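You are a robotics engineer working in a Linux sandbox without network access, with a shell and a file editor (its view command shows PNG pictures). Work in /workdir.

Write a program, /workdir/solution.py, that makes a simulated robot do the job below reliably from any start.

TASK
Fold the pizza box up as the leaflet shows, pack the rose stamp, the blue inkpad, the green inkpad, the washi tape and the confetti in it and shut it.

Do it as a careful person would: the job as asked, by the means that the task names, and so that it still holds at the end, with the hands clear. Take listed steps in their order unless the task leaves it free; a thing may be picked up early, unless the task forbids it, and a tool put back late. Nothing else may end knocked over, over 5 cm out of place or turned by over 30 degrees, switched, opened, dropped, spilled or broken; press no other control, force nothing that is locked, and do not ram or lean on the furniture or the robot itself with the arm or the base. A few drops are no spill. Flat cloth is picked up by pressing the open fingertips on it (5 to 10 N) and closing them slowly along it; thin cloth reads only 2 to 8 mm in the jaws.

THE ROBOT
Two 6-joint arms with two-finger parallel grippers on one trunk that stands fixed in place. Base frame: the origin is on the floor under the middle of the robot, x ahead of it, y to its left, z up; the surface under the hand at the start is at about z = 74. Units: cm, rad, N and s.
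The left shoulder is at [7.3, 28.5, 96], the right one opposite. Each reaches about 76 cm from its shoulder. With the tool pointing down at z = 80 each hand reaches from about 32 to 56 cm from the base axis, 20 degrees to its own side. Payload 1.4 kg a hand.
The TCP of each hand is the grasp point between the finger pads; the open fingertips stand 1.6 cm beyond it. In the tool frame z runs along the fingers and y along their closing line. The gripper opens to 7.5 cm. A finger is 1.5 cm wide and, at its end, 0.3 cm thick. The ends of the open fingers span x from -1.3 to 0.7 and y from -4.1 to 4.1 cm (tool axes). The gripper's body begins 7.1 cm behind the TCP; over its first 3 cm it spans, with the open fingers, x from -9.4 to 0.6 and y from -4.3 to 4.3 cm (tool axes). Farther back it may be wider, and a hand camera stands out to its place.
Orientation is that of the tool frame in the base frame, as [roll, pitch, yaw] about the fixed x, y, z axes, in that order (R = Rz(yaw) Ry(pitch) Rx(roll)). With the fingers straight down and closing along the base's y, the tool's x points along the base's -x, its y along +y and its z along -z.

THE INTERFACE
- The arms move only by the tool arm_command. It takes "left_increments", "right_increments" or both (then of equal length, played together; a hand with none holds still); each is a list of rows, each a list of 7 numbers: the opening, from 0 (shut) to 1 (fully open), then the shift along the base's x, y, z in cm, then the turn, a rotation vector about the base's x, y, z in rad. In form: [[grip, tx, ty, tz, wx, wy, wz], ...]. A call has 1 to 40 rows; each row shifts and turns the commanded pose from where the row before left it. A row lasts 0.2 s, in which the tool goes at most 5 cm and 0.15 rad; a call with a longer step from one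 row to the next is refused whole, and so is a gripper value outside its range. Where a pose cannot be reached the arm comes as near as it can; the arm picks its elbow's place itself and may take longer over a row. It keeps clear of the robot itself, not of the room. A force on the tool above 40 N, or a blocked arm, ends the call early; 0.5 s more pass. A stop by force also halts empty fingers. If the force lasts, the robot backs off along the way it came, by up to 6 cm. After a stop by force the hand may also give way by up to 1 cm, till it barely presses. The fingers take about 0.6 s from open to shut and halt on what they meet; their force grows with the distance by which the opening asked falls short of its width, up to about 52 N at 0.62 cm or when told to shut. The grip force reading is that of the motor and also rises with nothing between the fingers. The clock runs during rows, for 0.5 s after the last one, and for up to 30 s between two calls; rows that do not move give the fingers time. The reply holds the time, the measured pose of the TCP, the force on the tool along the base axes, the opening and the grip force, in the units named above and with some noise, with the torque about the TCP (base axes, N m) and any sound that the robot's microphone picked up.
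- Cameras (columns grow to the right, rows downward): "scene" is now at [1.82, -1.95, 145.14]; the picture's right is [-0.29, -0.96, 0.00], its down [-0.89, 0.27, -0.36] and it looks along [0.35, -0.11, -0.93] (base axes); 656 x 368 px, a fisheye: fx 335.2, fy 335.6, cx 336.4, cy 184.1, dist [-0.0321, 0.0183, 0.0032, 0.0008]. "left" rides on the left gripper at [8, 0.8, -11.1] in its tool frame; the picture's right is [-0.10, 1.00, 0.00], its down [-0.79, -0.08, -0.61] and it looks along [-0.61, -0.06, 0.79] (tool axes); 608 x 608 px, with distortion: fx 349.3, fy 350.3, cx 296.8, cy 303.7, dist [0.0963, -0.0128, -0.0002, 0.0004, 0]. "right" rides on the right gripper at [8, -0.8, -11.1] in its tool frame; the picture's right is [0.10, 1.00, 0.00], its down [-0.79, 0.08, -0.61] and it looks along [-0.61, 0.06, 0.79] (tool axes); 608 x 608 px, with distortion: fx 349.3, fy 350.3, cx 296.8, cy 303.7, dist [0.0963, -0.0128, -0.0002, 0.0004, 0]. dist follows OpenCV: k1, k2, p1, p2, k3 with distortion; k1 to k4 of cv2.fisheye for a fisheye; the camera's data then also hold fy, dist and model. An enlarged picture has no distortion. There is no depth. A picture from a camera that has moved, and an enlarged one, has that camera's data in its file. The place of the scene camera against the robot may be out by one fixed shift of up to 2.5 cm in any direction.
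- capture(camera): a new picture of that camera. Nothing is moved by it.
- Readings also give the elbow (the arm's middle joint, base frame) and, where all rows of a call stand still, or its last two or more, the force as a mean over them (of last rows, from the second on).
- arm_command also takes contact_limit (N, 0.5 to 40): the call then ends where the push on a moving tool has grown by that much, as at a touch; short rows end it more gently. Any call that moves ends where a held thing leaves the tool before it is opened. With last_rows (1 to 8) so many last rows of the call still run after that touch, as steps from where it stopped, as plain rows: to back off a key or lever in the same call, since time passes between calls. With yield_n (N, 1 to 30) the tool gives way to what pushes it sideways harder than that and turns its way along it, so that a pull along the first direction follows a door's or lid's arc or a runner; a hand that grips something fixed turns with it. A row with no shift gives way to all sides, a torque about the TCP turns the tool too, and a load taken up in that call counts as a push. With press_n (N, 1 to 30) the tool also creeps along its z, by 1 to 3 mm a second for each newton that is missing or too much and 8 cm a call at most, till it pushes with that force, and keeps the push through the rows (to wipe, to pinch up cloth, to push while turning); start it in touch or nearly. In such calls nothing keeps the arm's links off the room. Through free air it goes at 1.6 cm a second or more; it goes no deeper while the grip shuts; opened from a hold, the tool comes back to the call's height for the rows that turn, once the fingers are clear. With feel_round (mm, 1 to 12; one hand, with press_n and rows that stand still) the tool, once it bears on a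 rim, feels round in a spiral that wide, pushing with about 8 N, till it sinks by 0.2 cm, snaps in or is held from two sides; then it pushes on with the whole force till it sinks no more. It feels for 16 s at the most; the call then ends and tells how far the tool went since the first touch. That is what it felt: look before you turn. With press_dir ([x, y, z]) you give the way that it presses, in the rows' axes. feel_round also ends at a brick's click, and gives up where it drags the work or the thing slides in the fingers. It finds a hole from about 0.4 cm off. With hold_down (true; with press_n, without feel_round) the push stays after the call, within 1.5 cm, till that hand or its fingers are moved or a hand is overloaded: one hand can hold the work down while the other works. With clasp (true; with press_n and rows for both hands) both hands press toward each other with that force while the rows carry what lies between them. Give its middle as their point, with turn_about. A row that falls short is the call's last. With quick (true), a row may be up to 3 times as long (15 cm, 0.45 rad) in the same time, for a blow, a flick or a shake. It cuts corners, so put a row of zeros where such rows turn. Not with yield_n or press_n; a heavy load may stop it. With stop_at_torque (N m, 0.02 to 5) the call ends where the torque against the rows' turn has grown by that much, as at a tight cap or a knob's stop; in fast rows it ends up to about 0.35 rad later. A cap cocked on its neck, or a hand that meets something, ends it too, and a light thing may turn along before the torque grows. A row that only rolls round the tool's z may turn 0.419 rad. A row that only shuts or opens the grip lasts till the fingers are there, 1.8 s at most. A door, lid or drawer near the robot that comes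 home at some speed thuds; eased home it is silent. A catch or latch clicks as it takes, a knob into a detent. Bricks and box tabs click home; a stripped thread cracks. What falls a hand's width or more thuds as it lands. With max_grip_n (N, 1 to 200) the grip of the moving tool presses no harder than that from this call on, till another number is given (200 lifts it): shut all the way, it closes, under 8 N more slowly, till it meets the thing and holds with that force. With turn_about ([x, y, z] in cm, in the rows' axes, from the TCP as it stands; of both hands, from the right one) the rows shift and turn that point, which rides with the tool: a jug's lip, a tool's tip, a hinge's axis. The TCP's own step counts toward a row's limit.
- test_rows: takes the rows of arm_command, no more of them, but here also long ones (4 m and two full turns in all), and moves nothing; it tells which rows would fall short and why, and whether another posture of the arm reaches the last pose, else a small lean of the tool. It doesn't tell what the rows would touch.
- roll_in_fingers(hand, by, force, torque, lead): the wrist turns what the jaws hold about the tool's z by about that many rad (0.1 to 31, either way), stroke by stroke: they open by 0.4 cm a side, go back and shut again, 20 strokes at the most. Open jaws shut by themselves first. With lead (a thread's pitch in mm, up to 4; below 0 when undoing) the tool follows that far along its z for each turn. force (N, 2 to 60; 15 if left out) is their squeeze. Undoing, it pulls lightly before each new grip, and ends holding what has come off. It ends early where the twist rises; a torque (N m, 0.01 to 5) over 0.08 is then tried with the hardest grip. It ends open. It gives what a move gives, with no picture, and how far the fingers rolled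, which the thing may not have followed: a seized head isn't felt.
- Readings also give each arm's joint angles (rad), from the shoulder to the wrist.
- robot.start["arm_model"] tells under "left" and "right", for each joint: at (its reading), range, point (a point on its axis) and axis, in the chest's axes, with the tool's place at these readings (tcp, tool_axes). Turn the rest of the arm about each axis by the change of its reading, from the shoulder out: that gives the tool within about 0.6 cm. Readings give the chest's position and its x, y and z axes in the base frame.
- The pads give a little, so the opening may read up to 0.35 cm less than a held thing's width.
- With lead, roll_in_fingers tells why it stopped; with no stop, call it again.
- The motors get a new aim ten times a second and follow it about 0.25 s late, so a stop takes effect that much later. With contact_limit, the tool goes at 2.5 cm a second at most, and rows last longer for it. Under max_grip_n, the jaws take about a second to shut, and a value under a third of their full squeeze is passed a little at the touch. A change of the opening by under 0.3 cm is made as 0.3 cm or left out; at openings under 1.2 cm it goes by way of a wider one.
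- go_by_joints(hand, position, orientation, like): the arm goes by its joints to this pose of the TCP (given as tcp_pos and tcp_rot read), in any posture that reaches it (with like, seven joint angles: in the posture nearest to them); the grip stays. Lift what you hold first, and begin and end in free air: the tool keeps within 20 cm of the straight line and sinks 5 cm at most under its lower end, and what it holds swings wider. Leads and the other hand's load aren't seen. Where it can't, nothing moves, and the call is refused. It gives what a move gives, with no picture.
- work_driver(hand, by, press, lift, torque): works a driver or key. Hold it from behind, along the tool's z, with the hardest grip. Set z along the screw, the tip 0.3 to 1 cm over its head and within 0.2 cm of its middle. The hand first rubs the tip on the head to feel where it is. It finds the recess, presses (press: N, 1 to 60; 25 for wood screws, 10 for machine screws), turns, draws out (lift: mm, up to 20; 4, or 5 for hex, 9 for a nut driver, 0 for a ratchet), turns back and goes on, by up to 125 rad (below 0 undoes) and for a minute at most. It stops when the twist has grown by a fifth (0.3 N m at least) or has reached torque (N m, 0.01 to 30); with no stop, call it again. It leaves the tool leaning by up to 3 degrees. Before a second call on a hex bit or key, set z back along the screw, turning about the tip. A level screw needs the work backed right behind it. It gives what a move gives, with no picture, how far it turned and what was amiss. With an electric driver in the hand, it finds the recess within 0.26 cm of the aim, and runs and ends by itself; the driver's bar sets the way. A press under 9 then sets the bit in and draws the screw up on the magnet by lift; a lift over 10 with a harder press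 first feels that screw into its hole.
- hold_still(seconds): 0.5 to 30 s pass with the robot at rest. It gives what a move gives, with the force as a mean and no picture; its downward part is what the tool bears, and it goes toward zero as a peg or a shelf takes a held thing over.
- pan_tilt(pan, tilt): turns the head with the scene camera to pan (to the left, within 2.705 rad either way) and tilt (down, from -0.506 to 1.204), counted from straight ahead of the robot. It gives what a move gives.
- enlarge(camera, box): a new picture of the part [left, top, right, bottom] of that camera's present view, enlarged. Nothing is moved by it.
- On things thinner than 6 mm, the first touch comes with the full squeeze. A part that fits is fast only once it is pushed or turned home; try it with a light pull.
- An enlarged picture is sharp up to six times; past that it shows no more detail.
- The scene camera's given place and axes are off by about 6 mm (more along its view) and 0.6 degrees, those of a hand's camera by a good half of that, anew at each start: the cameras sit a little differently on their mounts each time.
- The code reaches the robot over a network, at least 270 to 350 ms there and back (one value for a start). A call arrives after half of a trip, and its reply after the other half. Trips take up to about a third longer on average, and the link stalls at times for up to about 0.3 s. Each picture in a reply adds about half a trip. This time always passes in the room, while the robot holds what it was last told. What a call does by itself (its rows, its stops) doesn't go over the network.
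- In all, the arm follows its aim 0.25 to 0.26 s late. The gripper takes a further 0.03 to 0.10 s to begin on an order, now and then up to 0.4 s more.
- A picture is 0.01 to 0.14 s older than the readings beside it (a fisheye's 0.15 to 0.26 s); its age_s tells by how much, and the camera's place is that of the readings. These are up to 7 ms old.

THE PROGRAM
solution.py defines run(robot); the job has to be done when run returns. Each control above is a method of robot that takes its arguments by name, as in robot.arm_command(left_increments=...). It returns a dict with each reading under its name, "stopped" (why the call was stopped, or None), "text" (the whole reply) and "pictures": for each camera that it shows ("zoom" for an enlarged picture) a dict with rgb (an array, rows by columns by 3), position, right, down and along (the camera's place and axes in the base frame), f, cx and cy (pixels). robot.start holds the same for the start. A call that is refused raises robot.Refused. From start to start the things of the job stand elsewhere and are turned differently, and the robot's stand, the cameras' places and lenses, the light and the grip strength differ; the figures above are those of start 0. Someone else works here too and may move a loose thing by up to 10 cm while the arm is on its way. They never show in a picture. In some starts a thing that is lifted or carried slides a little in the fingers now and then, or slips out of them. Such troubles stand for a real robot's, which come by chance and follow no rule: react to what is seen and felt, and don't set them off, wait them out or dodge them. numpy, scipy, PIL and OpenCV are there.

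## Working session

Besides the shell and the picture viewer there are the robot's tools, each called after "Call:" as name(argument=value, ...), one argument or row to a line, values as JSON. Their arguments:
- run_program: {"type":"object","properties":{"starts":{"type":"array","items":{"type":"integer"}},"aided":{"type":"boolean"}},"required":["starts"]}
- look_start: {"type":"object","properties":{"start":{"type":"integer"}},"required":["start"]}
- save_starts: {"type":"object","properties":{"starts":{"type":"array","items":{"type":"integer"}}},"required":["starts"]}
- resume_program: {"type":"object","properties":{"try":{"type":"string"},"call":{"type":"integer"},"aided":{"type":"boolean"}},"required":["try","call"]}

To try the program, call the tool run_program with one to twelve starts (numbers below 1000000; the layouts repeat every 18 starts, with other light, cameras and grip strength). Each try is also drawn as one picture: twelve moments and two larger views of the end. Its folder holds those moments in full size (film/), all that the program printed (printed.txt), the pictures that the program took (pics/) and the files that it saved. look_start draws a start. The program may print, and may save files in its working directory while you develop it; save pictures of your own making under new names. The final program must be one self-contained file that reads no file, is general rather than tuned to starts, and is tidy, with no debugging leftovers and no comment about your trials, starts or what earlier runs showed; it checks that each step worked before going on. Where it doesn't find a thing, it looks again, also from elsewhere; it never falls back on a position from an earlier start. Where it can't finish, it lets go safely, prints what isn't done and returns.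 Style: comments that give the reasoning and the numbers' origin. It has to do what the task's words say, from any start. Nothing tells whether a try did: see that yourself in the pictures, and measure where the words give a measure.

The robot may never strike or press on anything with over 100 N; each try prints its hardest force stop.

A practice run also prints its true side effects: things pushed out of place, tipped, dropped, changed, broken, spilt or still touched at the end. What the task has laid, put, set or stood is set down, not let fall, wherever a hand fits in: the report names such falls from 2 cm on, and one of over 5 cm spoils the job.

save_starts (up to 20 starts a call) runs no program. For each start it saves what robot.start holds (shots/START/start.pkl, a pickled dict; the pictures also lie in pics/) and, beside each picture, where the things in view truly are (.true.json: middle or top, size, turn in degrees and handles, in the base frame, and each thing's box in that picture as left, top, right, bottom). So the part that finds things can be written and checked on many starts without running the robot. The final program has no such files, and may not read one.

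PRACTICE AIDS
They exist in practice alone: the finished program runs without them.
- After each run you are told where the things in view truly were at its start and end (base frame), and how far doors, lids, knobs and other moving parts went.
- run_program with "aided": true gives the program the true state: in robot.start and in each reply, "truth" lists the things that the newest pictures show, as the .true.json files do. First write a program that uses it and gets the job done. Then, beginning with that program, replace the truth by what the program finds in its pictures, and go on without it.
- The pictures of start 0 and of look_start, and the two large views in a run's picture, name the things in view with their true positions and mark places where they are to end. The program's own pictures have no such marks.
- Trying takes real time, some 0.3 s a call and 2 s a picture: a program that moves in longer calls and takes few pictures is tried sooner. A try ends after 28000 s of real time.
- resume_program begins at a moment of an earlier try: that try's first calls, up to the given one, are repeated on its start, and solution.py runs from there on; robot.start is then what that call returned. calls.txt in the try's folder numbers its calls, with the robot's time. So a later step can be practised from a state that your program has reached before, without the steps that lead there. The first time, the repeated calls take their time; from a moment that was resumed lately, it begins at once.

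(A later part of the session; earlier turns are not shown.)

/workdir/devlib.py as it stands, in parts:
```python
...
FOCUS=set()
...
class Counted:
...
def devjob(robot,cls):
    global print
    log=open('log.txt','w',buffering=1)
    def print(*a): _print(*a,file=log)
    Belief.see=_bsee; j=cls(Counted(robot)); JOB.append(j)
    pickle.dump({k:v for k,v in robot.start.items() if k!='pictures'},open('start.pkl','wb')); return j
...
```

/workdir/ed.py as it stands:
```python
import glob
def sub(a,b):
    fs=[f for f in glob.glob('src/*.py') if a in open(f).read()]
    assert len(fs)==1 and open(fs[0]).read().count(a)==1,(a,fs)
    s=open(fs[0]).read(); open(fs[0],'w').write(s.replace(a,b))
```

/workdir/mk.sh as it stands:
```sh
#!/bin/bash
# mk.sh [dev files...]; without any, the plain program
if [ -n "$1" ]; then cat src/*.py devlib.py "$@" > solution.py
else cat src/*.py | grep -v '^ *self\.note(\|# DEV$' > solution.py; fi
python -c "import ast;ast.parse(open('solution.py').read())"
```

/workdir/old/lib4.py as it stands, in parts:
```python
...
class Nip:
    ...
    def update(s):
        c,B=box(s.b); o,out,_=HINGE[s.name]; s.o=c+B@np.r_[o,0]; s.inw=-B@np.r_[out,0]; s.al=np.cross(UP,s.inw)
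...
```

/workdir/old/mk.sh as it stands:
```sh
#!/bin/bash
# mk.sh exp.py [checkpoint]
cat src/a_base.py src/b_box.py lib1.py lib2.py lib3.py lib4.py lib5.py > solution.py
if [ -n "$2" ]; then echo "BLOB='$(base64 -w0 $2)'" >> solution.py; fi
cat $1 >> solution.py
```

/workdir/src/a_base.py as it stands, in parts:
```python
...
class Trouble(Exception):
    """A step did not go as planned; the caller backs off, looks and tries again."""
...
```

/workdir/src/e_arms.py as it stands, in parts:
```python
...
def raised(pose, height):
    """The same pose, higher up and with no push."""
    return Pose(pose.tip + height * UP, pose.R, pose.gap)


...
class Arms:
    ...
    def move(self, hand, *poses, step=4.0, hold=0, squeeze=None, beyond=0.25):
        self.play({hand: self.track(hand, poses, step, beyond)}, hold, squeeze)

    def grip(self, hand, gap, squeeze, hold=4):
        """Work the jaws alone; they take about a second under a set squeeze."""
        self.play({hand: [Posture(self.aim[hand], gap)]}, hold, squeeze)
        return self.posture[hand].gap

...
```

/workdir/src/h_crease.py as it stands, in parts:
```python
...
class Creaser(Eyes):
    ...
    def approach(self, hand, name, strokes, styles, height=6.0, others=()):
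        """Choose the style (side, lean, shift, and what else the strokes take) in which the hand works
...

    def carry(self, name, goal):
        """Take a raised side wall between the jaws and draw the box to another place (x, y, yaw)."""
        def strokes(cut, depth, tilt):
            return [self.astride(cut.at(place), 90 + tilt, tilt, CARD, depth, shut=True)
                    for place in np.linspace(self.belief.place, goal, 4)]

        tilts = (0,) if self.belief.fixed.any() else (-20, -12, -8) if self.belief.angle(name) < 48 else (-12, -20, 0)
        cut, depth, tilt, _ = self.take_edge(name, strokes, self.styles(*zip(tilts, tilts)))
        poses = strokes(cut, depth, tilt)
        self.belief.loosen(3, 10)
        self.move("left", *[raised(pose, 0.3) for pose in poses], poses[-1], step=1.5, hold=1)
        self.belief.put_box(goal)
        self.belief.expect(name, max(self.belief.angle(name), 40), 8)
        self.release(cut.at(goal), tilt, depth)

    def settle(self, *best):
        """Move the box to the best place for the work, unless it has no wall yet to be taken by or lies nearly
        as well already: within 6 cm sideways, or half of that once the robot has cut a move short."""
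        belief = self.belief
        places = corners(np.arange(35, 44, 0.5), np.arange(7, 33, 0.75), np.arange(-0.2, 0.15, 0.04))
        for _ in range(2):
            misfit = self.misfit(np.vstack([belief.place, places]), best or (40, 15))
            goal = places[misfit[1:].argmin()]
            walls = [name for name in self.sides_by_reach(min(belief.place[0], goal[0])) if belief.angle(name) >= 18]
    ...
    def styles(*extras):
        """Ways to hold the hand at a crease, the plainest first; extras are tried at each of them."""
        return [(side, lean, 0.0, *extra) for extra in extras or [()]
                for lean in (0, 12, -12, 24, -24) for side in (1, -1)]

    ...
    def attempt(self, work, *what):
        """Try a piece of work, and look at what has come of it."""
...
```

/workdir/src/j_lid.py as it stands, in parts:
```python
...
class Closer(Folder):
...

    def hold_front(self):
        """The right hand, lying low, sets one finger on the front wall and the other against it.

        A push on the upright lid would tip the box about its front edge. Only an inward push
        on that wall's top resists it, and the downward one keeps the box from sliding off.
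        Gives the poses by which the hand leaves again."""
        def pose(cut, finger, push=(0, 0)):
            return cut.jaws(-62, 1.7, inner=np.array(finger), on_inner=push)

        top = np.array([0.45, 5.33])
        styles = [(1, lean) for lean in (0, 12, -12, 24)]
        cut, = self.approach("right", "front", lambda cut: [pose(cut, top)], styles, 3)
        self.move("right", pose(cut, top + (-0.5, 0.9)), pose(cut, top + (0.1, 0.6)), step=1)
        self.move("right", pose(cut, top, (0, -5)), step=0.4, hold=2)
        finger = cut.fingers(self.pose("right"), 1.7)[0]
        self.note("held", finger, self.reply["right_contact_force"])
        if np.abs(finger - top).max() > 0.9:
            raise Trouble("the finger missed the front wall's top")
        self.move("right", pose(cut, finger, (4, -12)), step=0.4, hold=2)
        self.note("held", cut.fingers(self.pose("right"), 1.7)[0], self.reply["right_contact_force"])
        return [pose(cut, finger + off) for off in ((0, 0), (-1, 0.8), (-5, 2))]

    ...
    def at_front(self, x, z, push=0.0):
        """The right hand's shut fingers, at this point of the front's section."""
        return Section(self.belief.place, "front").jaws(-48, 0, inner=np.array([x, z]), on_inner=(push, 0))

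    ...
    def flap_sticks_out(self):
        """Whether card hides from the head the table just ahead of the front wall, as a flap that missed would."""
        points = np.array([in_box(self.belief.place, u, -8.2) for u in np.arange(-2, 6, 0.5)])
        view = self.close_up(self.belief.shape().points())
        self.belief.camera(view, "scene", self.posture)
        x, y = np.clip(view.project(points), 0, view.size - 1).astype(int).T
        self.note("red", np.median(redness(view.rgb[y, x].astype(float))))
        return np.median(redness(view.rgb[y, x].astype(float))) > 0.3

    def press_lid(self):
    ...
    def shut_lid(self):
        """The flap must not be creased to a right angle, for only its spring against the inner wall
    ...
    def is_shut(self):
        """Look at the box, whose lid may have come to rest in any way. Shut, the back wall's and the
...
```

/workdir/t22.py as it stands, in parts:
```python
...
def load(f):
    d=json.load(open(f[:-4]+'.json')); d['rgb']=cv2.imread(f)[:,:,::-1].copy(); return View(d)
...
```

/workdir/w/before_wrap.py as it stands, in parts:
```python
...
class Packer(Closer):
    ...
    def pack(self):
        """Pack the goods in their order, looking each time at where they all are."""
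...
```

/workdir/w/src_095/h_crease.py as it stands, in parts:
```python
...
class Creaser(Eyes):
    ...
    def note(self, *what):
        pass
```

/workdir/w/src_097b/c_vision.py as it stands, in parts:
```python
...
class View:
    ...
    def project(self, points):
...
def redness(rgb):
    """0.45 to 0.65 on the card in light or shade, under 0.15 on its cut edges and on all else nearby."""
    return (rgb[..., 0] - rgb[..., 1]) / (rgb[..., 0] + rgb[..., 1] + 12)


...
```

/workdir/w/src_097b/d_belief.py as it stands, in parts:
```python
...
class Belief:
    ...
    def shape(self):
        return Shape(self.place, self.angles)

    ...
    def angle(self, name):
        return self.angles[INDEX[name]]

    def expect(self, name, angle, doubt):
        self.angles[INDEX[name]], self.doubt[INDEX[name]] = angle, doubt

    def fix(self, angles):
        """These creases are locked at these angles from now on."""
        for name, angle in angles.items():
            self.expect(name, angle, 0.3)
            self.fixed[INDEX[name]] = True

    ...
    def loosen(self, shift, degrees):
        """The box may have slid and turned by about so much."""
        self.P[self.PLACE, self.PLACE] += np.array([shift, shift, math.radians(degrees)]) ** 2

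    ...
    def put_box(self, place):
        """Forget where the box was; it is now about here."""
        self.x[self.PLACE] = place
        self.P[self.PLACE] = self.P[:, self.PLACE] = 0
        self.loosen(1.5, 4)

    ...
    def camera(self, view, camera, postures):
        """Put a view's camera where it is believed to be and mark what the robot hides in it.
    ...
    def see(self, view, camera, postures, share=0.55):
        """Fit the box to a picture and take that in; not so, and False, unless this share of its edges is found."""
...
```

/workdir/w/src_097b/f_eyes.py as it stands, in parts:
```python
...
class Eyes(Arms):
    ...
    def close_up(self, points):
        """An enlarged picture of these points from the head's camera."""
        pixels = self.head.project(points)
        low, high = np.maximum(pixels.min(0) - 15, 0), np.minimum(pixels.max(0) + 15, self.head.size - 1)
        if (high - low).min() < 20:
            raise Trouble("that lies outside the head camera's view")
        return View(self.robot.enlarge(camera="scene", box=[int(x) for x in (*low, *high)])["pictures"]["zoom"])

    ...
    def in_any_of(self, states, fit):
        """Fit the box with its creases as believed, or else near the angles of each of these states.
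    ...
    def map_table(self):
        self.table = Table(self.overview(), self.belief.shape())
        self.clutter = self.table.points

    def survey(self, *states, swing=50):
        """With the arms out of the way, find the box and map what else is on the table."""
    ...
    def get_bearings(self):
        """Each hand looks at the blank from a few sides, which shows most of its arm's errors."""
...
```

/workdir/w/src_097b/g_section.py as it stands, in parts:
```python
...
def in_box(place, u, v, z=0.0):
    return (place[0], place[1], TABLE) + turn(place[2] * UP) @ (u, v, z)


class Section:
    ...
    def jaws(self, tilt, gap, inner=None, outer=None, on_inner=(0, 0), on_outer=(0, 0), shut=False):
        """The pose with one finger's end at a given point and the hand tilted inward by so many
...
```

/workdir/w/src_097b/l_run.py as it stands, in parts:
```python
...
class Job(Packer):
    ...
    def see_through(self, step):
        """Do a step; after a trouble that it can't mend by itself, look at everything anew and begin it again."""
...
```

View /workdir/w/m.png

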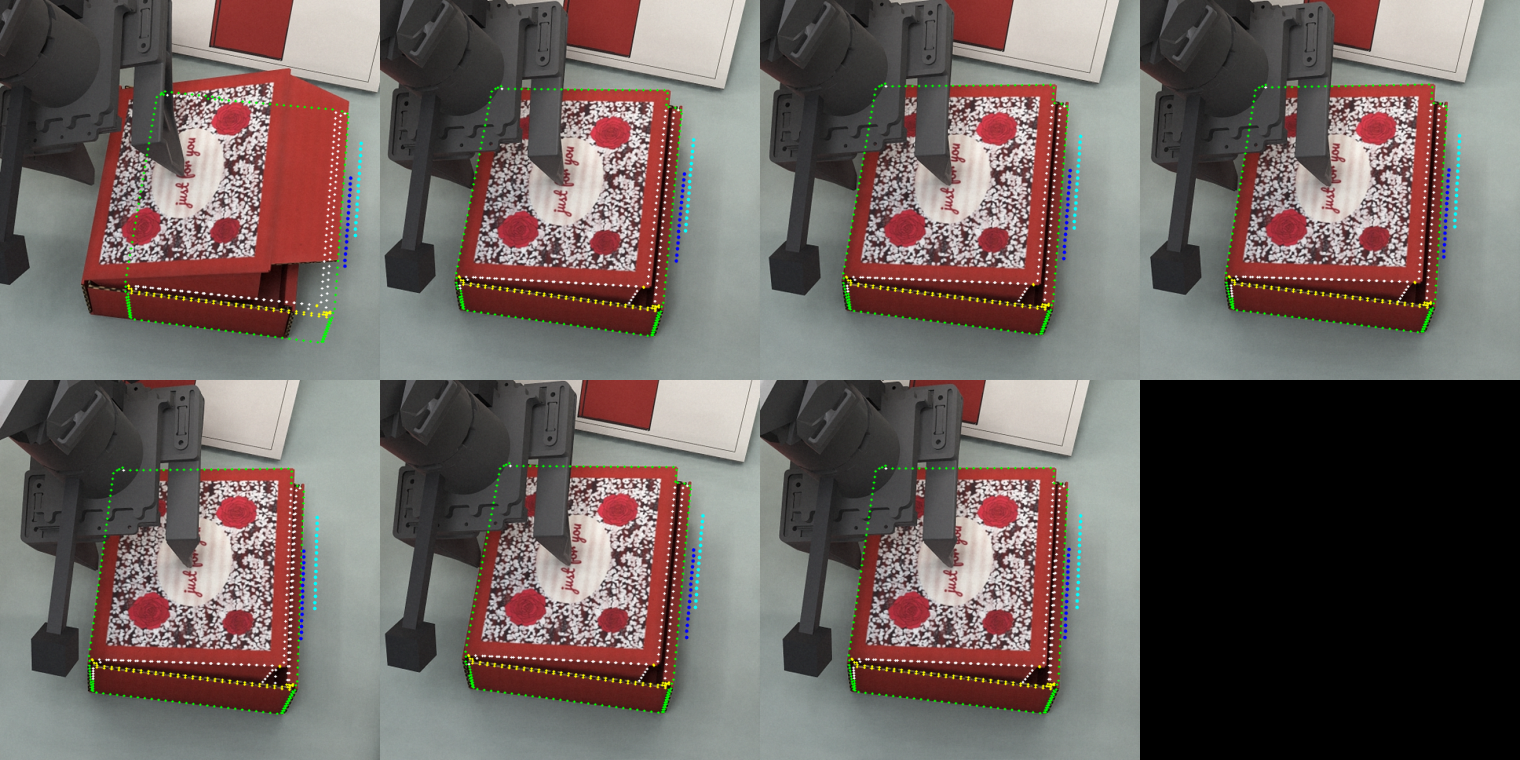

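```bash
cd /workdir && cat src/g_section.py && cat > ends.py <<'EOF'
import sys,glob,cv2,numpy as np
ims=[]
for d in sys.argv[1:]:
    z=sorted(glob.glob(d+'/pics/*_zoom.png'),key=lambda f:int(f.split('/')[-1].split('_')[0]))
    im=cv2.imread(z[-1]); im=cv2.resize(im,None,fx=300/max(im.shape[:2]),fy=300/max(im.shape[:2]),interpolation=cv2.INTER_AREA)
    a=np.zeros((300,300,3),np.uint8); a[:im.shape[0],:im.shape[1]]=im
    cv2.putText(a,d.split('/')[-1],(4,18),0,.6,(0,255,255),2); ims.append(a)
while len(ims)%4: ims.append(0*ims[0])
cv2.imwrite('w/m.png',np.vstack([np.hstack(ims[k:k+4]) for k in range(0,len(ims),4)]))
EOF
python ends.py runs/103_start*
```

```text
# ---------------------------------------------------------------- poses at a crease

WIDE = 7.4  # the opening used for work, just short of the jaws' stop

# For each crease that is worked on: its middle, the way to the card's middle, and the panel's width.
SECTIONS = {
    "sideL": ((-8.13, 0), (1, 0), 5.17), "sideR": ((8.13, 0), (-1, 0), 5.17),
    "wingL": ((-7.66, 20.4), (1, 0), 4.49), "wingR": ((7.66, 20.4), (-1, 0), 4.49),
    "flap": ((0, 25.4), (0, -1), 4.55), "front": ((0, -7.06), (0, 1), 5.17), "back": ((0, 7.06), (0, -1), 5.14),
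}


def ray(angle):
    """In a section: the way along a panel that is folded up by this angle."""
    return np.array([-cos(angle), sin(angle)])


def face(angle):
    """In a section: the way that such a panel's inner face looks."""
    return np.array([sin(angle), cos(angle)])


def along_panels(*panels, off=0.0):
    """In a section: the end of a chain of (length, crease angle), off the last panel to its inner side."""
    point, total = np.array([0, CARD / 2]), 0.0
    for length, angle in panels:
        total += angle
        point = point + length * ray(total)
    return point + off * face(total)


def in_box(place, u, v, z=0.0):
    return (place[0], place[1], TABLE) + turn(place[2] * UP) @ (u, v, z)


class Section:
    """The upright plane across a crease, in which a fold is planned: x runs inward from the crease, z up.

    The jaws close within that plane, with an inner and an outer finger. The hand's camera points
    to one side along the crease; the hand may lean that way, and work off the crease's middle."""

    def __init__(self, place, name, side=1, lean=0.0, shift=0.0):
        middle, inward, self.width = SECTIONS[name]
        self.plane = np.array([turn(place[2] * UP) @ (*inward, 0), UP])
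        self.along = side * cross(UP, self.plane[0])
        self.origin = in_box(place, *middle) + shift * self.along
        self.name, self.lean = name, lean
        self.at = lambda place: Section(place, name, side, lean, shift)

    def jaws(self, tilt, gap, inner=None, outer=None, on_inner=(0, 0), on_outer=(0, 0), shut=False):
        """The pose with one finger's end at a given point and the hand tilted inward by so many
        degrees, each finger pushing with a given force. Shut, the jaws squeeze what keeps that gap."""
        half = face(90 + tilt) * gap / 2
        middle = inner - half if outer is None else outer + half
        down = -ray(90 + tilt) @ self.plane
        tip = self.origin + middle @ self.plane - 0.5 * abs(sin(self.lean)) * down  # its corner leads
        R = axes(cos(self.lean) * down - sin(self.lean) * self.along, self.along)
        a, b = on_inner @ self.plane, on_outer @ self.plane
        return Pose(tip, R, 0.0 if shut else gap, a + b, cross(half @ self.plane, a - b))

    def span(self, inner, outer, **pushes):
        """The pose with the two fingers' ends at these points."""
        x, z = np.subtract(inner, outer)
        return self.jaws(-math.degrees(math.atan2(z, x)), min(math.hypot(x, z), WIDE), inner=inner, **pushes)

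    def fingers(self, pose, gap):
        """Where the inner and the outer finger's end are in a pose."""
        x, z = -self.plane @ pose.R[:, 2]
        middle, half = self.plane @ (pose.tip - self.origin), face(90 + math.degrees(math.atan2(x, z))) * gap / 2
        return middle + half, middle - half
```

View /workdir/w/m.png

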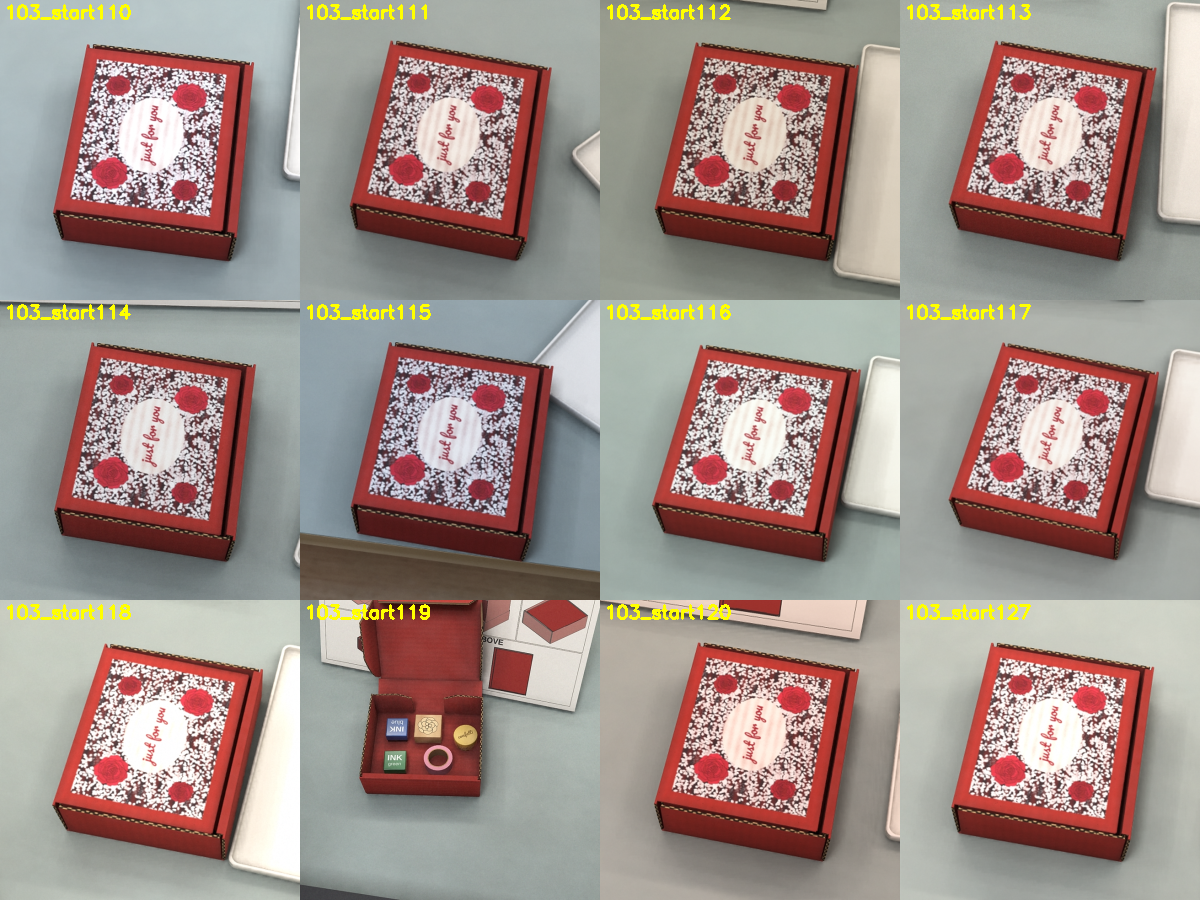

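```bash
cd /workdir && cp -r src w/src_103 && cat > /tmp/e.py <<'EOF'
from ed import sub
sub('''        """Whether card hides from the head the table just ahead of the front wall, as a flap that missed would."""
        points = np.array([in_box(self.belief.place, u, -8.2) for u in np.arange(-2, 6, 0.5)])
        view = self.close_up(self.belief.shape().points())
        self.belief.camera(view, "scene", self.posture)
        x, y = np.clip(view.project(points), 0, view.size - 1).astype(int).T
        self.note("red", np.median(redness(view.rgb[y, x].astype(float))))
        return np.median(redness(view.rgb[y, x].astype(float))) > 0.3
''','''        """Whether the head sees card 1.1 cm ahead of both the foot and the top of the front wall, as it does
        of a flap that missed. Tucking may shove the box by as much, so it is fitted to the same picture first."""
        def is_card(height):
            points = [in_box(self.belief.place, u, -8.2, height) for u in np.arange(-2, 5, 0.5)]
            x, y = np.clip(view.project(points), 0, view.size - 1).astype(int).T
            self.note("red", height, np.median(redness(view.rgb[y, x].astype(float))))
            return np.median(redness(view.rgb[y, x].astype(float))) > 0.3

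        view = self.close_up(self.belief.shape().points())
        self.belief.loosen(0.7, 1.5)
        self.in_any_of([self.TUCKED], lambda: self.belief.see(view, "scene", self.posture, 0.7))
        self.note("flap fit", self.belief.fit, self.belief.place, self.belief.angles[4:7])
        return is_card(0) and is_card(5.2)
''')
sub('''    def hold_front(self):
''','''    def carry(self, name, goal):
        """The left hand would run into a lid that has been folded over, so then the right one takes the front wall."""
        def pose(cut, gap, height=3.2):
            return cut.jaws(0, gap, inner=(0.3 + gap / 2, height))

        def strokes(cut):
            return [pose(cut, 4), *(pose(cut.at(place), 0) for place in np.linspace(self.belief.place, goal, 4))]

        if self.belief.angle("lid") < 22:
            return super().carry(name, goal)
        cut, = self.approach("right", "front", strokes, self.styles())
        opened, *way = strokes(cut)
        self.move("right", opened, step=1.5, hold=1)
        self.belief.loosen(3, 10)
        if not 0.5 < self.grip("right", 0, 30, hold=6) < 1.0:
            raise Trouble("the jaws missed the front wall")
        self.move("right", *[raised(held, 0.3) for held in way], way[-1], step=1.5, hold=1)
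        self.belief.put_box(goal)
        self.move("right", pose(cut.at(goal), 4), hold=3)
        self.move("right", pose(cut.at(goal), 4, 9))

    def hold_front(self):
''')
EOF
python /tmp/e.py; sed -n 60,120p devlib.py; cat > x15.py <<'EOF'
VERBOSE=True
@guarded
def run(robot):
    robot.start={**pickle.load(open('/workdir/shots/119/start.pkl','rb')),**robot.start}
    j=devjob(robot,Job); b=j.belief
    b.fix(j.LOCKED)
    for n,a in dict(earBL=88,earBR=88,wingL=88,wingR=88,back=28,lid=1,flap=43).items(): b.expect(n,a,5)
    FOCUS.update({'back','lid','flap'})
    j.survey(); j.get_bearings(); j.survey(); j.pack()
    real=j.flap_sticks_out
    def lying():
        print('REAL CHECK',real()); return True
    j.flap_sticks_out=lying
    j.shut_lid(); del j.flap_sticks_out
    print('shut?',j.is_shut())
    for goal in ((41,12,.3),(37,-3,-.35)):
        j.attempt(j.carry,'sideL',np.array(goal)); j.note('CARRIED',goal,b.place)
    j.map_table(); j.settle(*j.NEAR_GOODS); j.note('SETTLED',b.place)
    j.see_through(j.shut); j.note('END')
EOF
./mk.sh x15.py
```

```text
    return ok
_play=Arms.play
def _dplay(s,tracks,*a,**k):
    try: return _play(s,tracks,*a,**k)
    except Trouble as t:
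        import inspect as I
        h=list(tracks)[0]
        print('  STOP in',' < '.join(f'{f.function}:{f.lineno}' for f in I.stack()[1:5]),'rows',len(tracks[h]),'tip',_f(s.pose(h).tip),'z',_f(s.pose(h).R[:,2]),'F',s.reply[h+'_contact_force'],'q',_f(s.posture[h].q),'call',NCALL[0],[l[:200] for l in s.reply['text'].splitlines() if 'reach' in l])
        raise
Arms.play=_dplay
NCALL=[0]
class Counted:
    def __init__(s,rb): s.rb=rb; s.start=rb.start; s.Refused=rb.Refused
    def __getattr__(s,n):
        f=getattr(s.rb,n)
        def g(**k): NCALL[0]+=1; return f(**k)
        return g
JOB=[]; VERBOSE=False
_print=print
def devjob(robot,cls):
    global print
    log=open('log.txt','w',buffering=1)
    def print(*a): _print(*a,file=log)
    Belief.see=_bsee; j=cls(Counted(robot)); JOB.append(j)
    pickle.dump({k:v for k,v in robot.start.items() if k!='pictures'},open('start.pkl','wb')); return j
_inspect=Eyes.inspect
def _dinspect(s,*a):
    _inspect(s,*a); b=s.belief
    pickle.dump(dict(belief=(b.x,b.P,b.angles,b.doubt,b.last_posture),arms=(s.bias,s.aim,s.sent,s.slip,s.gap),heard=s.heard,fixed=b.fixed,extra={k:getattr(s,k) for k in getattr(s,'KEEP',())}),open(f'ck{NCALL[0]}.pkl','wb'))
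Eyes.inspect=_dinspect
def resumed(robot,cls,run,call,see=None):
    robot.start={**pickle.load(open(f'/workdir/runs/{run}/start.pkl','rb')),**robot.start}
    j=devjob(robot,cls); b=j.belief; NCALL[0]=call; j.fingers_seen=dict.fromkeys(HANDS,3)
    if see is None:
        d=pickle.load(open(f'/workdir/runs/{run}/ck{call}.pkl','rb')); b.x,b.P,b.angles,b.doubt,b.last_posture=d['belief']; j.bias,j.aim,j.sent,j.slip,j.gap=d['arms']; j.heard=d['heard']; b.fixed=d.get('fixed',b.fixed)
        for k,v in d['extra'].items(): setattr(j,k,v)
    else: b.x,b.P,b.angles,b.doubt,b.last_posture=pickle.load(open(f'/workdir/runs/{run}/see{see:03d}.pkl','rb'))['prior']
    j.table=Table(j.overview(),b.shape()); j.clutter=j.table.points; j.inspect(); return j
def guarded(f):
    def run(robot):
        import traceback
        try: f(robot)
        except Exception: print(traceback.format_exc())
    return run
def snap(j,name,cam='scene'):
    v=j.close_up(j.belief.shape().points()) if cam=='scene' else j.picture(cam)
    cv2.imwrite(f'snap_{name}.jpg',label(np.ascontiguousarray(v.rgb[:,:,::-1]),name))
```

Call:
save_starts(
  starts=[119],
)

```text
shots/119: start.pkl, pics/000_scene.true.json, pics/000_right.true.json, pics/000_left.true.json
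```

Call:
resume_program(
  try="103_start119",
  call=605,
  aided=true,
)

```text
start 119: the program ran to its end; ended at 1369 s after 96 calls; force stops 0; side effects: kit box inner is still touched; kit box flap is still touched; picture: runs/105_start119/film.png
truly, at the start (base frame, cm): pizza box middle [33.0, 9.3, 74.1], turned -5.0 degrees; rose stamp middle [34.0, -28.1, 75.4], turned 88.0 degrees; pizza box inside top [33.0, 9.4, 74.2], turned -5.0 degrees; blue inkpad middle [26.8, -27.4, 75.3], turned 79.0 degrees; green inkpad middle [27.7, -20.3, 75.3], turned 86.0 degrees; washi tape middle [34.9, -21.1, 75.3], turned 83.0 degrees; confetti middle [41.6, -25.7, 75.4], turned 83.0 degrees; pizza box wall top middle [31.8, -3.2, 74.1], turned to -0.0 degrees (shut 90.0, open 0.0); pizza box front wall middle [32.1, -0.4, 74.1], turned to -0.0 degrees (shut 90.0, open 0.0); pizza box left front ear middle [21.4, 0.6, 74.1], turned to -0.0 degrees (shut 90.0, open 0.0); pizza box inner wall middle [31.5, -6.0, 74.1], turned to -0.0 degrees (shut 90.0, open 0.0); pizza box left side middle [22.3, 10.3, 74.1], turned to -0.0 degrees (shut 90.0, open 0.0); pizza box right front ear middle [42.7, -1.4, 74.1], turned to -0.0 degrees (shut 90.0, open 0.0); gift goods tray middle [34.4, -24.8, 74.6], turned 83.0 degrees; pizza box right side middle [43.6, 8.2, 74.1], turned to -0.0 degrees (shut 90.0, open 0.0); pizza box back wall middle [33.9, 18.9, 74.1], turned to -0.0 degrees (shut 90.0, open 0.0)
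truly, at the end (base frame, cm): pizza box middle [30.4, -42.4, 92.5], turned -46.0 degrees; rose stamp middle [32.1, -40.3, 93.3], turned 43.0 degrees; blue inkpad middle [28.7, -37.5, 93.4], turned 134.0 degrees; green inkpad middle [25.3, -40.8, 94.0], turned -46.0 degrees; washi tape middle [29.6, -44.3, 93.8], turned -176.0 degrees; confetti middle [35.0, -45.5, 93.4], turned -25.0 degrees; pizza box wall top middle [26.1, -46.7, 98.6], turned to 82.8 degrees (shut 90.0, open 0.0); pizza box front wall middle [25.6, -47.1, 96.0], turned to 89.5 degrees (shut 90.0, open 0.0); pizza box inner wall middle [26.1, -46.7, 96.0], turned to 96.3 degrees (shut 90.0, open 0.0); pizza box lid flap middle [26.4, -46.4, 95.7], turned to 85.1 degrees (shut 90.0, open 0.0); pizza box left front ear middle [22.2, -43.2, 96.1], turned to 89.6 degrees (shut 90.0, open 0.0); pizza box right front ear middle [29.5, -50.7, 95.9], turned to 89.6 degrees (shut 90.0, open 0.0); pizza box lid middle [31.4, -41.6, 97.3], turned to 94.7 degrees (shut 90.0, open 0.0); pizza box left lid wing middle [25.6, -36.4, 95.5], turned to 90.7 degrees (shut 90.0, open 0.0); pizza box left side middle [25.0, -36.4, 95.3], turned to 89.6 degrees (shut 90.0, open 0.0); pizza box right lid wing middle [36.3, -47.4, 95.2], turned to 91.0 degrees (shut 90.0, open 0.0)
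truly, parts that move: pizza box wall top turns from 90 (shut) to 0 (open) degrees: -0 at the start, -0.3 to 94.4 on the way, 82.8 at the end; pizza box front wall turns from 90 (shut) to 0 (open) degrees: -0 at the start, -1.7 to 90.5 on the way, 89.5 at the end; pizza box left front ear turns from 90 (shut) to 0 (open) degrees: -0 at the start, -12.2 to 167.7 on the way, 89.6 at the end; pizza box inner wall turns from 90 (shut) to 0 (open) degrees: -0 at the start, -0.1 to 109.8 on the way, 96.3 at the end; pizza box left side turns from 90 (shut) to 0 (open) degrees: -0 at the start, -0 to 141.9 on the way, 89.6 at the end; pizza box right front ear turns from 90 (shut) to 0 (open) degrees: -0 at the start, -10.9 to 166.4 on the way, 89.6 at the end; pizza box right side turns from 90 (shut) to 0 (open) degrees: -0 at the start, -0 to 141.6 on the way, 89.8 at the end; pizza box back wall turns from 90 (shut) to 0 (open) degrees: -0 at the start, -1.3 to 90.5 on the way, 87.5 at the end
```

```bash
cd /workdir; cut -c1-220 runs/105_start119/log.txt | tail -80
```

```text
1194/0 RESYNC left [0 0 0 0 0 0] [0 0 0 0 0 0] True | flap=43 lid=-0 back=29 [38.5 7.9 0] z74.1
1194/0 RESYNC right [0 0 0 0 0 0] [0 0 0 0 0 0] True | flap=43 lid=-0 back=29 [38.5 7.9 0] z74.1
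   see#0 scene True [338 413 191]  [0.2 0.2 0.4]
   see#1 left True [137 176 75]  [0.4 0.1 0.3]
   see#2 left True [142 199 71]  [0.3 0.3 0.3]
   see#3 left True [146 197 76]  [0.4 0.3 0.3]
   see#4 right True [176 251 86]  [-0.1 -0.1 -0.1]
   see#5 right True [136 187 69]  [-0.2 -0.1 -0.1]
   see#6 right True [232 280 133]  [-0.2 -0.1 -0.2]
   see#7 scene True [332 412 187]  [-0.3 0 0.1]
   see#8 scene True [336 412 192]  [-0.3 0 0]
1247/31 stock [rose  [38 10.8] 0.82] [blue  [33.5 10.5] 0.79] [green [33.5 5.4] 0.77] [washi [38.8 5.7] 0.75] [confe [43.6 9.1] 0.86] | flap=43 lid=-0 back=29 [38.5 7.9 0] z74.1
1247/31 style front [1 0] 0.13 | flap=43 lid=-0 back=29 [38.5 7.9 0] z74.1
   see#9 right True [177 220 100]  [-0.3 0 -0]
1261/35 held [0.42 5.1] [-0.9 -0.9 6.2] | flap=43 lid=-0 back=29 [38.5 7.9 0] z74.1
1264/36 held [0.61 4.86] [-0.5 -2.3 11.9] | flap=43 lid=-0 back=29 [38.5 7.9 0] z74.1
1271/39 swing [[-14.24 9.56] [-14.25 9.54]] [1.7 3.7 -3.4] | flap=43 lid=-0 back=29 [38.5 7.9 0] z74.1
1273/40 swing [[-11.39 12.41] [-12.2 10.58]] [1.8 3.4 -2] | flap=43 lid=2 back=29 [38.5 7.9 0] z74.1
1274/41 swing [[-6.56 15.17] [-10.41 8.85]] [1.5 0.3 -1.6] | flap=43 lid=5 back=29 [38.5 7.9 0] z74.1
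1276/42 swing [[-1.4 15.9] [-5.6 9.81]] [1.4 1.2 -0.2] | flap=43 lid=7 back=29 [38.5 7.9 0] z74.1
1277/43 swing [[2.87 15.11] [-1.67 9.26]] [1.5 1.8 1.5] | flap=43 lid=16 back=29 [38.5 7.9 0] z74.1
1279/44 swing [[3 10.84] [-1.69 5.12]] [0.9 0.5 2.5] | flap=43 lid=27 back=90 [38.5 7.9 0] z74.1
1280/45 swing [[3.72 9.3] [-1.03 4.39]] [-0.8 -0.1 1] | flap=43 lid=41 back=90 [38.5 7.9 0] z74.1
1281/46 swing [[4.33 8.79] [-0.85 4.19]] [-0.7 0.5 -0.6] | flap=43 lid=49 back=90 [38.5 7.9 0] z74.1
1282/47 swing [[4.97 8.35] [-0.63 3.79]] [-0.1 1.8 -0.3] | flap=42 lid=57 back=90 [38.5 7.9 0] z74.1
   see#10 right True [135 217 49]  [-0.6 0.2 -0.4]
1287/50 watch 0 [87.72 48.35 43.12] [37.68 6.48 0.01] [[4.52 9.24] [-0.79 4.33]] | flap=42 lid=46 back=90 [38.3 6.3 1] z74.1
   see#11 right True [71 167 9]  [-0.5 0.8 -1.4]
1289/52 watch 11.65 [89.11 61.68 44.08] [37.63 5.7 0.01] [[5.86 8.15] [-0 4.28]] | flap=42 lid=59 back=90 [38.1 4.9 2] z74.1
1295/54 guide [1.5 8.55] | flap=99 lid=69 back=85 [38.2 5.4 2] z74.1
1296/55 tuck 64 [1.69 7.7] [[6.3 7.66] [0.25 4.19]] | flap=109 lid=73 back=86 [38.2 5.5 2] z74.1
1298/56 tuck 69 [1.54 6.87] [[6.42 7.15] [0.2 4.22]] | flap=112 lid=77 back=87 [38.2 5.5 2] z74.1
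1299/57 tuck 76 [1.31 6.02] [[6.8 6.7] [0.46 4.43]] | flap=117 lid=77 back=90 [38.2 5.5 2] z74.1
1301/58 tuck 82 [0.69 5.75] [[6.57 5.59] [0.15 4.09]] | flap=89 lid=90 back=88 [38.2 5.6 2] z74.1
   see#12 scene True [139 157 83]  [-0.4 -0.2 -0.1]
1302/60 flap fit [138.93 157.48] [37.76 5.41 0.03] [88.08 89.45 92] | flap=89 lid=90 back=88 [38.2 5.6 2] z74.1
1302/60 red 0 -0.02 | flap=89 lid=90 back=88 [38.2 5.6 2] z74.1
REAL CHECK False
   see#13 right True [95 167 36] {'lid': -30} [-0.6 0.3 -0.6]
   see#14 right True [125 158 68]  [-0.6 0.3 -0.6]
1306/63 watch 9.97 [86.31 92.19 91.5] [37.66 5.17 0.04] [[6.05 7.87] [0.18 3.96]] | flap=89 lid=90 back=88 [38.3 4.9 3] z74.1
1310/64 pressed 0.5 0.34 | flap=89 lid=90 back=88 [38.3 4.9 3] z74.1
1311/65 pressed 2 0.22 | flap=89 lid=91 back=88 [38.3 4.9 3] z74.1
   see#15 scene True [188 221 107]  [-0.4 -0 -0.5]
   see#16 scene True [187 220 105]  [-0.4 -0 -0.5]
   see#17 scene False [147 294 40]  [-0.6 0.3 -0.6]
   see#18 scene False [143 329 23]  [-0.6 0.3 -0.6]
   see#19 scene False [146 355 17]  [-0.6 0.3 -0.6]
   see#20 scene False [137 403 -8]  [-0.6 0.3 -0.6]
1318/73 lid is [86.62 91.12 92] | flap=89 lid=91 back=88 [38.3 4.9 3] z74.1
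   see#21 scene True [190 221 112]  [-0.4 -0 -0.4]
1318/74 flap fit [189.82 220.87] [37.87 4.85 0.05] [86.59 91.36 92] | flap=89 lid=91 back=88 [38.3 4.9 3] z74.1
1318/74 red 0 -0.02 | flap=89 lid=91 back=88 [38.3 4.9 3] z74.1
shut? True
1318/74 style front [1 12 0] 0.13 | flap=89 lid=91 back=88 [38.3 4.9 3] z74.1
   see#22 right True [83 100 48]  [-0.4 -0 -0.5]
   see#23 scene False [0 225 -79] {'flap': 7} [10.6 54.4 63.2]
   see#24 scene False [42 188 -24] {'flap': 7} [5.6 -12.8 98.2]
   see#25 scene False [41 183 -23] {'flap': 7} [6 -13.6 98.2]
   see#26 scene False [76 180 9] {'flap': 7} [6 -12.4 -81.8]
Traceback (most recent call last):
  File "solution.py", line 2589, in run
    try: f(robot)
         ~^^^^^^^
  File "solution.py", line 2611, in run
    j.attempt(j.carry,'sideL',np.array(goal)); j.note('CARRIED',goal,b.place)
    ~~~~~~~~~^^^^^^^^^^^^^^^^^^^^^^^^^^^^^^^^
  File "solution.py", line 1607, in attempt
    self.inspect()
    ~~~~~~~~~~~~^^
  File "solution.py", line 2575, in _dinspect
    _inspect(s,*a); b=s.belief
    ~~~~~~~~^^^^^^
  File "solution.py", line 1205, in inspect
    self.survey(*states)
    ~~~~~~~~~~~^^^^^^^^^
  File "solution.py", line 1198, in survey
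    raise GiveUp("the box can't be found")
<run_path>.GiveUp: the box can't be found
```

```bash
cd /workdir && cat > x15.py <<'EOF'
VERBOSE=False
@guarded
def run(robot):
    robot.start={**pickle.load(open('/workdir/shots/119/start.pkl','rb')),**robot.start}
    j=devjob(robot,Job); b=j.belief
    b.fix(j.LOCKED)
    for n,a in dict(earBL=88,earBR=88,wingL=88,wingR=88,back=28,lid=1,flap=43).items(): b.expect(n,a,5)
    FOCUS.update({'back','lid','flap'})
    j.survey(); j.get_bearings(); j.survey(); j.pack()
    j.flap_sticks_out=lambda: True
    j.lower_lid=lambda *a: j.move("right", j.at_front(-2, 8), j.at_front(-7, 9), step=2)
    j.shut_lid(); del j.flap_sticks_out, j.lower_lid
    shut=j.is_shut(); print('shut?',shut)
    if shut or b.angle('back')>75: return
    for goal in ((41,12,.3),(37,-3,-.35)):
        j.attempt(j.carry,'sideL',np.array(goal)); j.note('CARRIED',goal,b.place)
    j.map_table(); j.settle(*j.NEAR_GOODS); j.note('SETTLED',b.place)
    j.see_through(j.shut); j.note('END')
EOF
./mk.sh x15.py
```

```text
(no output)
```

Call:
resume_program(
  try="103_start119",
  call=605,
  aided=true,
)

```text
start 119: the program ran to its end; ended at 1487 s after 152 calls; force stops 0; side effects: none; picture: runs/106_start119/film.png
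truly, at the start (base frame, cm): pizza box middle [33.0, 9.3, 74.1], turned -5.0 degrees; rose stamp middle [34.0, -28.1, 75.4], turned 88.0 degrees; pizza box inside top [33.0, 9.4, 74.2], turned -5.0 degrees; blue inkpad middle [26.8, -27.4, 75.3], turned 79.0 degrees; green inkpad middle [27.7, -20.3, 75.3], turned 86.0 degrees; washi tape middle [34.9, -21.1, 75.3], turned 83.0 degrees; confetti middle [41.6, -25.7, 75.4], turned 83.0 degrees; pizza box wall top middle [31.8, -3.2, 74.1], turned to -0.0 degrees (shut 90.0, open 0.0); pizza box front wall middle [32.1, -0.4, 74.1], turned to -0.0 degrees (shut 90.0, open 0.0); pizza box left front ear middle [21.4, 0.6, 74.1], turned to -0.0 degrees (shut 90.0, open 0.0); pizza box inner wall middle [31.5, -6.0, 74.1], turned to -0.0 degrees (shut 90.0, open 0.0); pizza box left side middle [22.3, 10.3, 74.1], turned to -0.0 degrees (shut 90.0, open 0.0); pizza box right front ear middle [42.7, -1.4, 74.1], turned to -0.0 degrees (shut 90.0, open 0.0); gift goods tray middle [34.4, -24.8, 74.6], turned 83.0 degrees; pizza box right side middle [43.6, 8.2, 74.1], turned to -0.0 degrees (shut 90.0, open 0.0); pizza box back wall middle [33.9, 18.9, 74.1], turned to -0.0 degrees (shut 90.0, open 0.0)
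truly, at the end (base frame, cm): pizza box middle [39.4, 4.0, 74.1], turned -1.0 degrees; rose stamp middle [39.1, 7.0, 75.2], turned 88.0 degrees; pizza box inside top [39.4, 4.1, 74.2], turned -1.0 degrees; blue inkpad middle [34.7, 6.8, 75.2], turned 179.0 degrees; green inkpad middle [34.6, 1.5, 75.2], turned -1.0 degrees; washi tape middle [40.0, 1.7, 75.1], turned -131.0 degrees; confetti middle [44.8, 5.3, 75.2], turned 20.0 degrees; folded cream t-shirt middle [51.2, -50.5, 77.1], turned -89.0 degrees; gift goods tray middle [34.4, -24.8, 74.6], turned 83.0 degrees; folded cream t-shirt middle [51.5, -50.1, 75.0], turned -91.0 degrees
truly, parts that move: pizza box wall top turns from 90 (shut) to 0 (open) degrees: -0 at the start, -0 to 83.7 on the way, 79 at the end; pizza box front wall turns from 90 (shut) to 0 (open) degrees: -0 at the start, -0 to 90.5 on the way, 89.6 at the end; pizza box left front ear turns from 90 (shut) to 0 (open) degrees: -0 at the start, -0 to 90 on the way, 89.6 at the end; pizza box inner wall turns from 90 (shut) to 0 (open) degrees: -0 at the start, -0 to 101.1 on the way, 100 at the end; pizza box left side turns from 90 (shut) to 0 (open) degrees: -0 at the start, -0 to 89.2 on the way, 89.2 at the end; pizza box right front ear turns from 90 (shut) to 0 (open) degrees: -0 at the start, -0 to 90 on the way, 89.6 at the end; pizza box right side turns from 90 (shut) to 0 (open) degrees: -0 at the start, -0 to 89.9 on the way, 89.7 at the end; pizza box back wall turns from 90 (shut) to 0 (open) degrees: -0 at the start, -0 to 90.5 on the way, 90 at the end
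```

```bash
cd /workdir; cut -c1-220 runs/106_start119/log.txt | grep -v swing | tail -90
```

```text
1194/0 RESYNC left [0 0 0 0 0 0] [0 0 0 0 0 0] True | flap=43 lid=-0 back=29 [38.5 7.9 0] z74.1
1194/0 RESYNC right [0 0 0 0 0 0] [0 0 0 0 0 0] True | flap=43 lid=-0 back=29 [38.5 7.9 0] z74.1
1247/31 stock [rose  [38 10.8] 0.83] [blue  [33.5 10.5] 0.79] [green [33.5 5.4] 0.78] [washi [38.8 5.8] 0.75] [confe [43.6 9.1] 0.87] | flap=43 lid=-0 back=29 [38.5 7.9 0] z74.1
1247/31 style front [1 0] 0.13 | flap=43 lid=-0 back=29 [38.5 7.9 0] z74.1
1261/35 held [0.45 5.15] [-0.8 -0.8 5.9] | flap=43 lid=-0 back=29 [38.5 7.9 0] z74.1
1264/36 held [0.65 4.89] [-0.7 -3.1 12.1] | flap=43 lid=-0 back=29 [38.5 7.9 0] z74.1
1287/50 watch 0 [88.58 47.56 42.41] [37.53 6.27 0.01] [[4.4 9.26] [-0.91 4.34]] | flap=42 lid=45 back=90 [38.3 6.3 1] z74.1
1290/52 watch 12.44 [89.07 62.05 44.98] [37.46 5.36 0] [[5.83 8.14] [-0.09 4.38]] | flap=42 lid=59 back=90 [38.1 4.7 1] z74.1
1296/54 guide [1.53 8.59] | flap=100 lid=70 back=85 [38.1 5.1 1] z74.1
   see#13 right True [92 153 37] {'lid': 23, 'flap': 41} [-0.6 0.1 -0]
1299/58 watch 10.4 [89.12 64.6 54.11] [37.28 5.11 0.01] [[6.26 8.14] [0.4 4.22]] | flap=50 lid=64 back=90 [38 5 1] z74.1
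   see#15 right True [104 153 49] {'lid': 20, 'flap': 41} [-0.6 -0 -0.8]
1303/61 watch 5.79 [88.68 61.7 51.46] [37.25 4.73 0.01] [[5.87 8.5] [0.21 4.17]] | flap=50 lid=60 back=90 [37.9 4.8 2] z74.1
1309/63 guide [1.89 8.44] | flap=108 lid=61 back=89 [37.9 4.8 2] z74.1
   see#17 right True [77 154 22] {'lid': 20, 'flap': 36} [-0.7 0.1 -0.7]
1312/67 watch 4.1 [88.96 60.24 54.9] [37.1 4.82 0.02] [[6.03 8.6] [0.45 4.1]] | flap=56 lid=59 back=90 [37.9 4.7 2] z74.1
1319/69 guide [2.08 8.3] | flap=114 lid=60 back=89 [37.8 4.7 2] z74.1
   see#19 right True [75 156 20] {'lid': 20, 'flap': 31} [-0.7 0.1 -0.5]
1322/73 watch 3.86 [88.85 59.66 59.07] [37.04 4.78 0.02] [[5.94 8.67] [0.37 4.15]] | flap=60 lid=60 back=89 [37.8 4.7 2] z74.1
1329/75 guide [2.11 8.26] | flap=114 lid=60 back=89 [37.8 4.7 2] z74.1
   see#20 scene True [159 207 80] {'flap': 30, 'lid': 63} [-0.4 0.4 -0.8]
   see#21 scene True [145 193 70] {'flap': 30, 'lid': 53} [-0.4 0.4 -0.8]
   see#24 scene True [256 321 128] {'flap': -44} [-0.4 0.4 -0.8]
   see#25 scene False [184 371 47] {'flap': -19, 'lid': -37} [-0.8 0.7 -1.7]
1338/84 lid is [47.16 38.6 61.44] | flap=62 lid=37 back=89 [37.8 4.1 3] z74.1
shut? False
1338/84 style front [1 12 0] 0.13 | flap=62 lid=37 back=89 [37.8 4.1 3] z74.1
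1369/93 CARRIED [41 12 0.3] [41.6 11.81 0.3] | flap=62 lid=37 back=48 [42 11.5 18] z74.1
1369/93 style front [1 12 0] 0.13 | flap=62 lid=37 back=48 [42 11.5 18] z74.1
1394/102 CARRIED [37 -3 -0.35] [36.72 -3.05 -0.34] | flap=62 lid=37 back=48 [37.3 -3.3 -19] z74.1
1394/103 settle [36.72 -3.05 -0.34] 38.26 [38.5 7 -0.04] 0.14 | flap=62 lid=37 back=48 [37.3 -3.3 -19] z74.1
1394/103 style front [1 0 0] 0.13 | flap=62 lid=37 back=48 [37.3 -3.3 -19] z74.1
1417/112 SETTLED [38.93 6.63 -0.04] | flap=62 lid=36 back=48 [39.4 6.5 -2] z74.1
1417/112 style front [1 0] 0.13 | flap=62 lid=36 back=48 [39.4 6.5 -2] z74.1
1428/116 held [0.23 4.66] [-0.4 -0.6 4.3] | flap=62 lid=36 back=48 [39.4 6.5 -2] z74.1
1431/117 held [0.35 4.39] [-0.5 -2.4 12.7] | flap=62 lid=36 back=48 [39.4 6.5 -2] z74.1
1450/130 watch 0 [89.09 54.88 60.95] [38.64 5.35 -0.02] [[5.17 9.09] [-0.16 4.21]] | flap=62 lid=55 back=89 [39.3 5.4 -1] z74.1
1452/132 watch 5.12 [89.08 60.52 60.6] [38.62 4.51 -0.02] [[5.44 8.55] [-0.17 4.13]] | flap=62 lid=59 back=90 [39.2 4.7 0] z74.1
1457/134 guide [1.6 8.4] | flap=105 lid=59 back=90 [39.2 4.3 0] z74.1
1458/135 tuck 64 [1.9 7.69] [[6.11 8.11] [0.27 4.11]] | flap=114 lid=65 back=90 [39.3 4.3 0] z74.1
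1460/136 tuck 69 [1.82 7.09] [[6.32 7.77] [0.3 4.23]] | flap=119 lid=68 back=90 [39.3 4.2 0] z74.1
1461/137 tuck 76 [1.49 6.3] [[6.8 7.26] [0.58 4.4]] | flap=123 lid=72 back=90 [39.4 3.9 -1] z74.1
1463/138 tuck 82 [0.38 5.57] [[6.8 6.57] [0.43 4.45]] | flap=101 lid=78 back=90 [39.4 3.9 -1] z74.1
   see#35 scene True [151 166 92] {'flap': -5} [-0.5 0.1 -0.1]
1465/140 flap fit [150.8 166.34] [38.88 4 -0.02] [90.47 77.85 92] | flap=97 lid=78 back=90 [39.4 3.9 -1] z74.1
1465/140 red 0 -0.02 | flap=97 lid=78 back=90 [39.4 3.9 -1] z74.1
1467/141 pressed 0.5 0.49 | flap=94 lid=86 back=90 [39.4 3.9 -1] z74.1
1469/142 pressed 2 0.34 | flap=93 lid=87 back=90 [39.4 3.9 -1] z74.1
1470/143 pressed 3.5 0.02 | flap=93 lid=90 back=90 [39.4 3.9 -1] z74.1
   see#38 scene False [128 269 33]  [-0.5 -0 -0.1]
   see#39 scene False [134 358 7]  [-0.5 -0 -0.1]
   see#40 scene False [128 360 -0]  [-0.5 -0 -0.1]
   see#41 scene False [118 376 -18]  [-0.5 -0 -0.1]
1477/151 lid is [88.41 91.89 92] | flap=93 lid=90 back=90 [39.4 4 -1] z74.1
1477/152 flap fit [189.56 218.46] [38.85 4.08 -0.02] [88.6 91.39 92] | flap=93 lid=90 back=90 [39.4 4 -1] z74.1
1477/152 red 0 -0.02 | flap=93 lid=90 back=90 [39.4 4 -1] z74.1
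1477/152 END | flap=93 lid=90 back=90 [39.4 4 -1] z74.1
```

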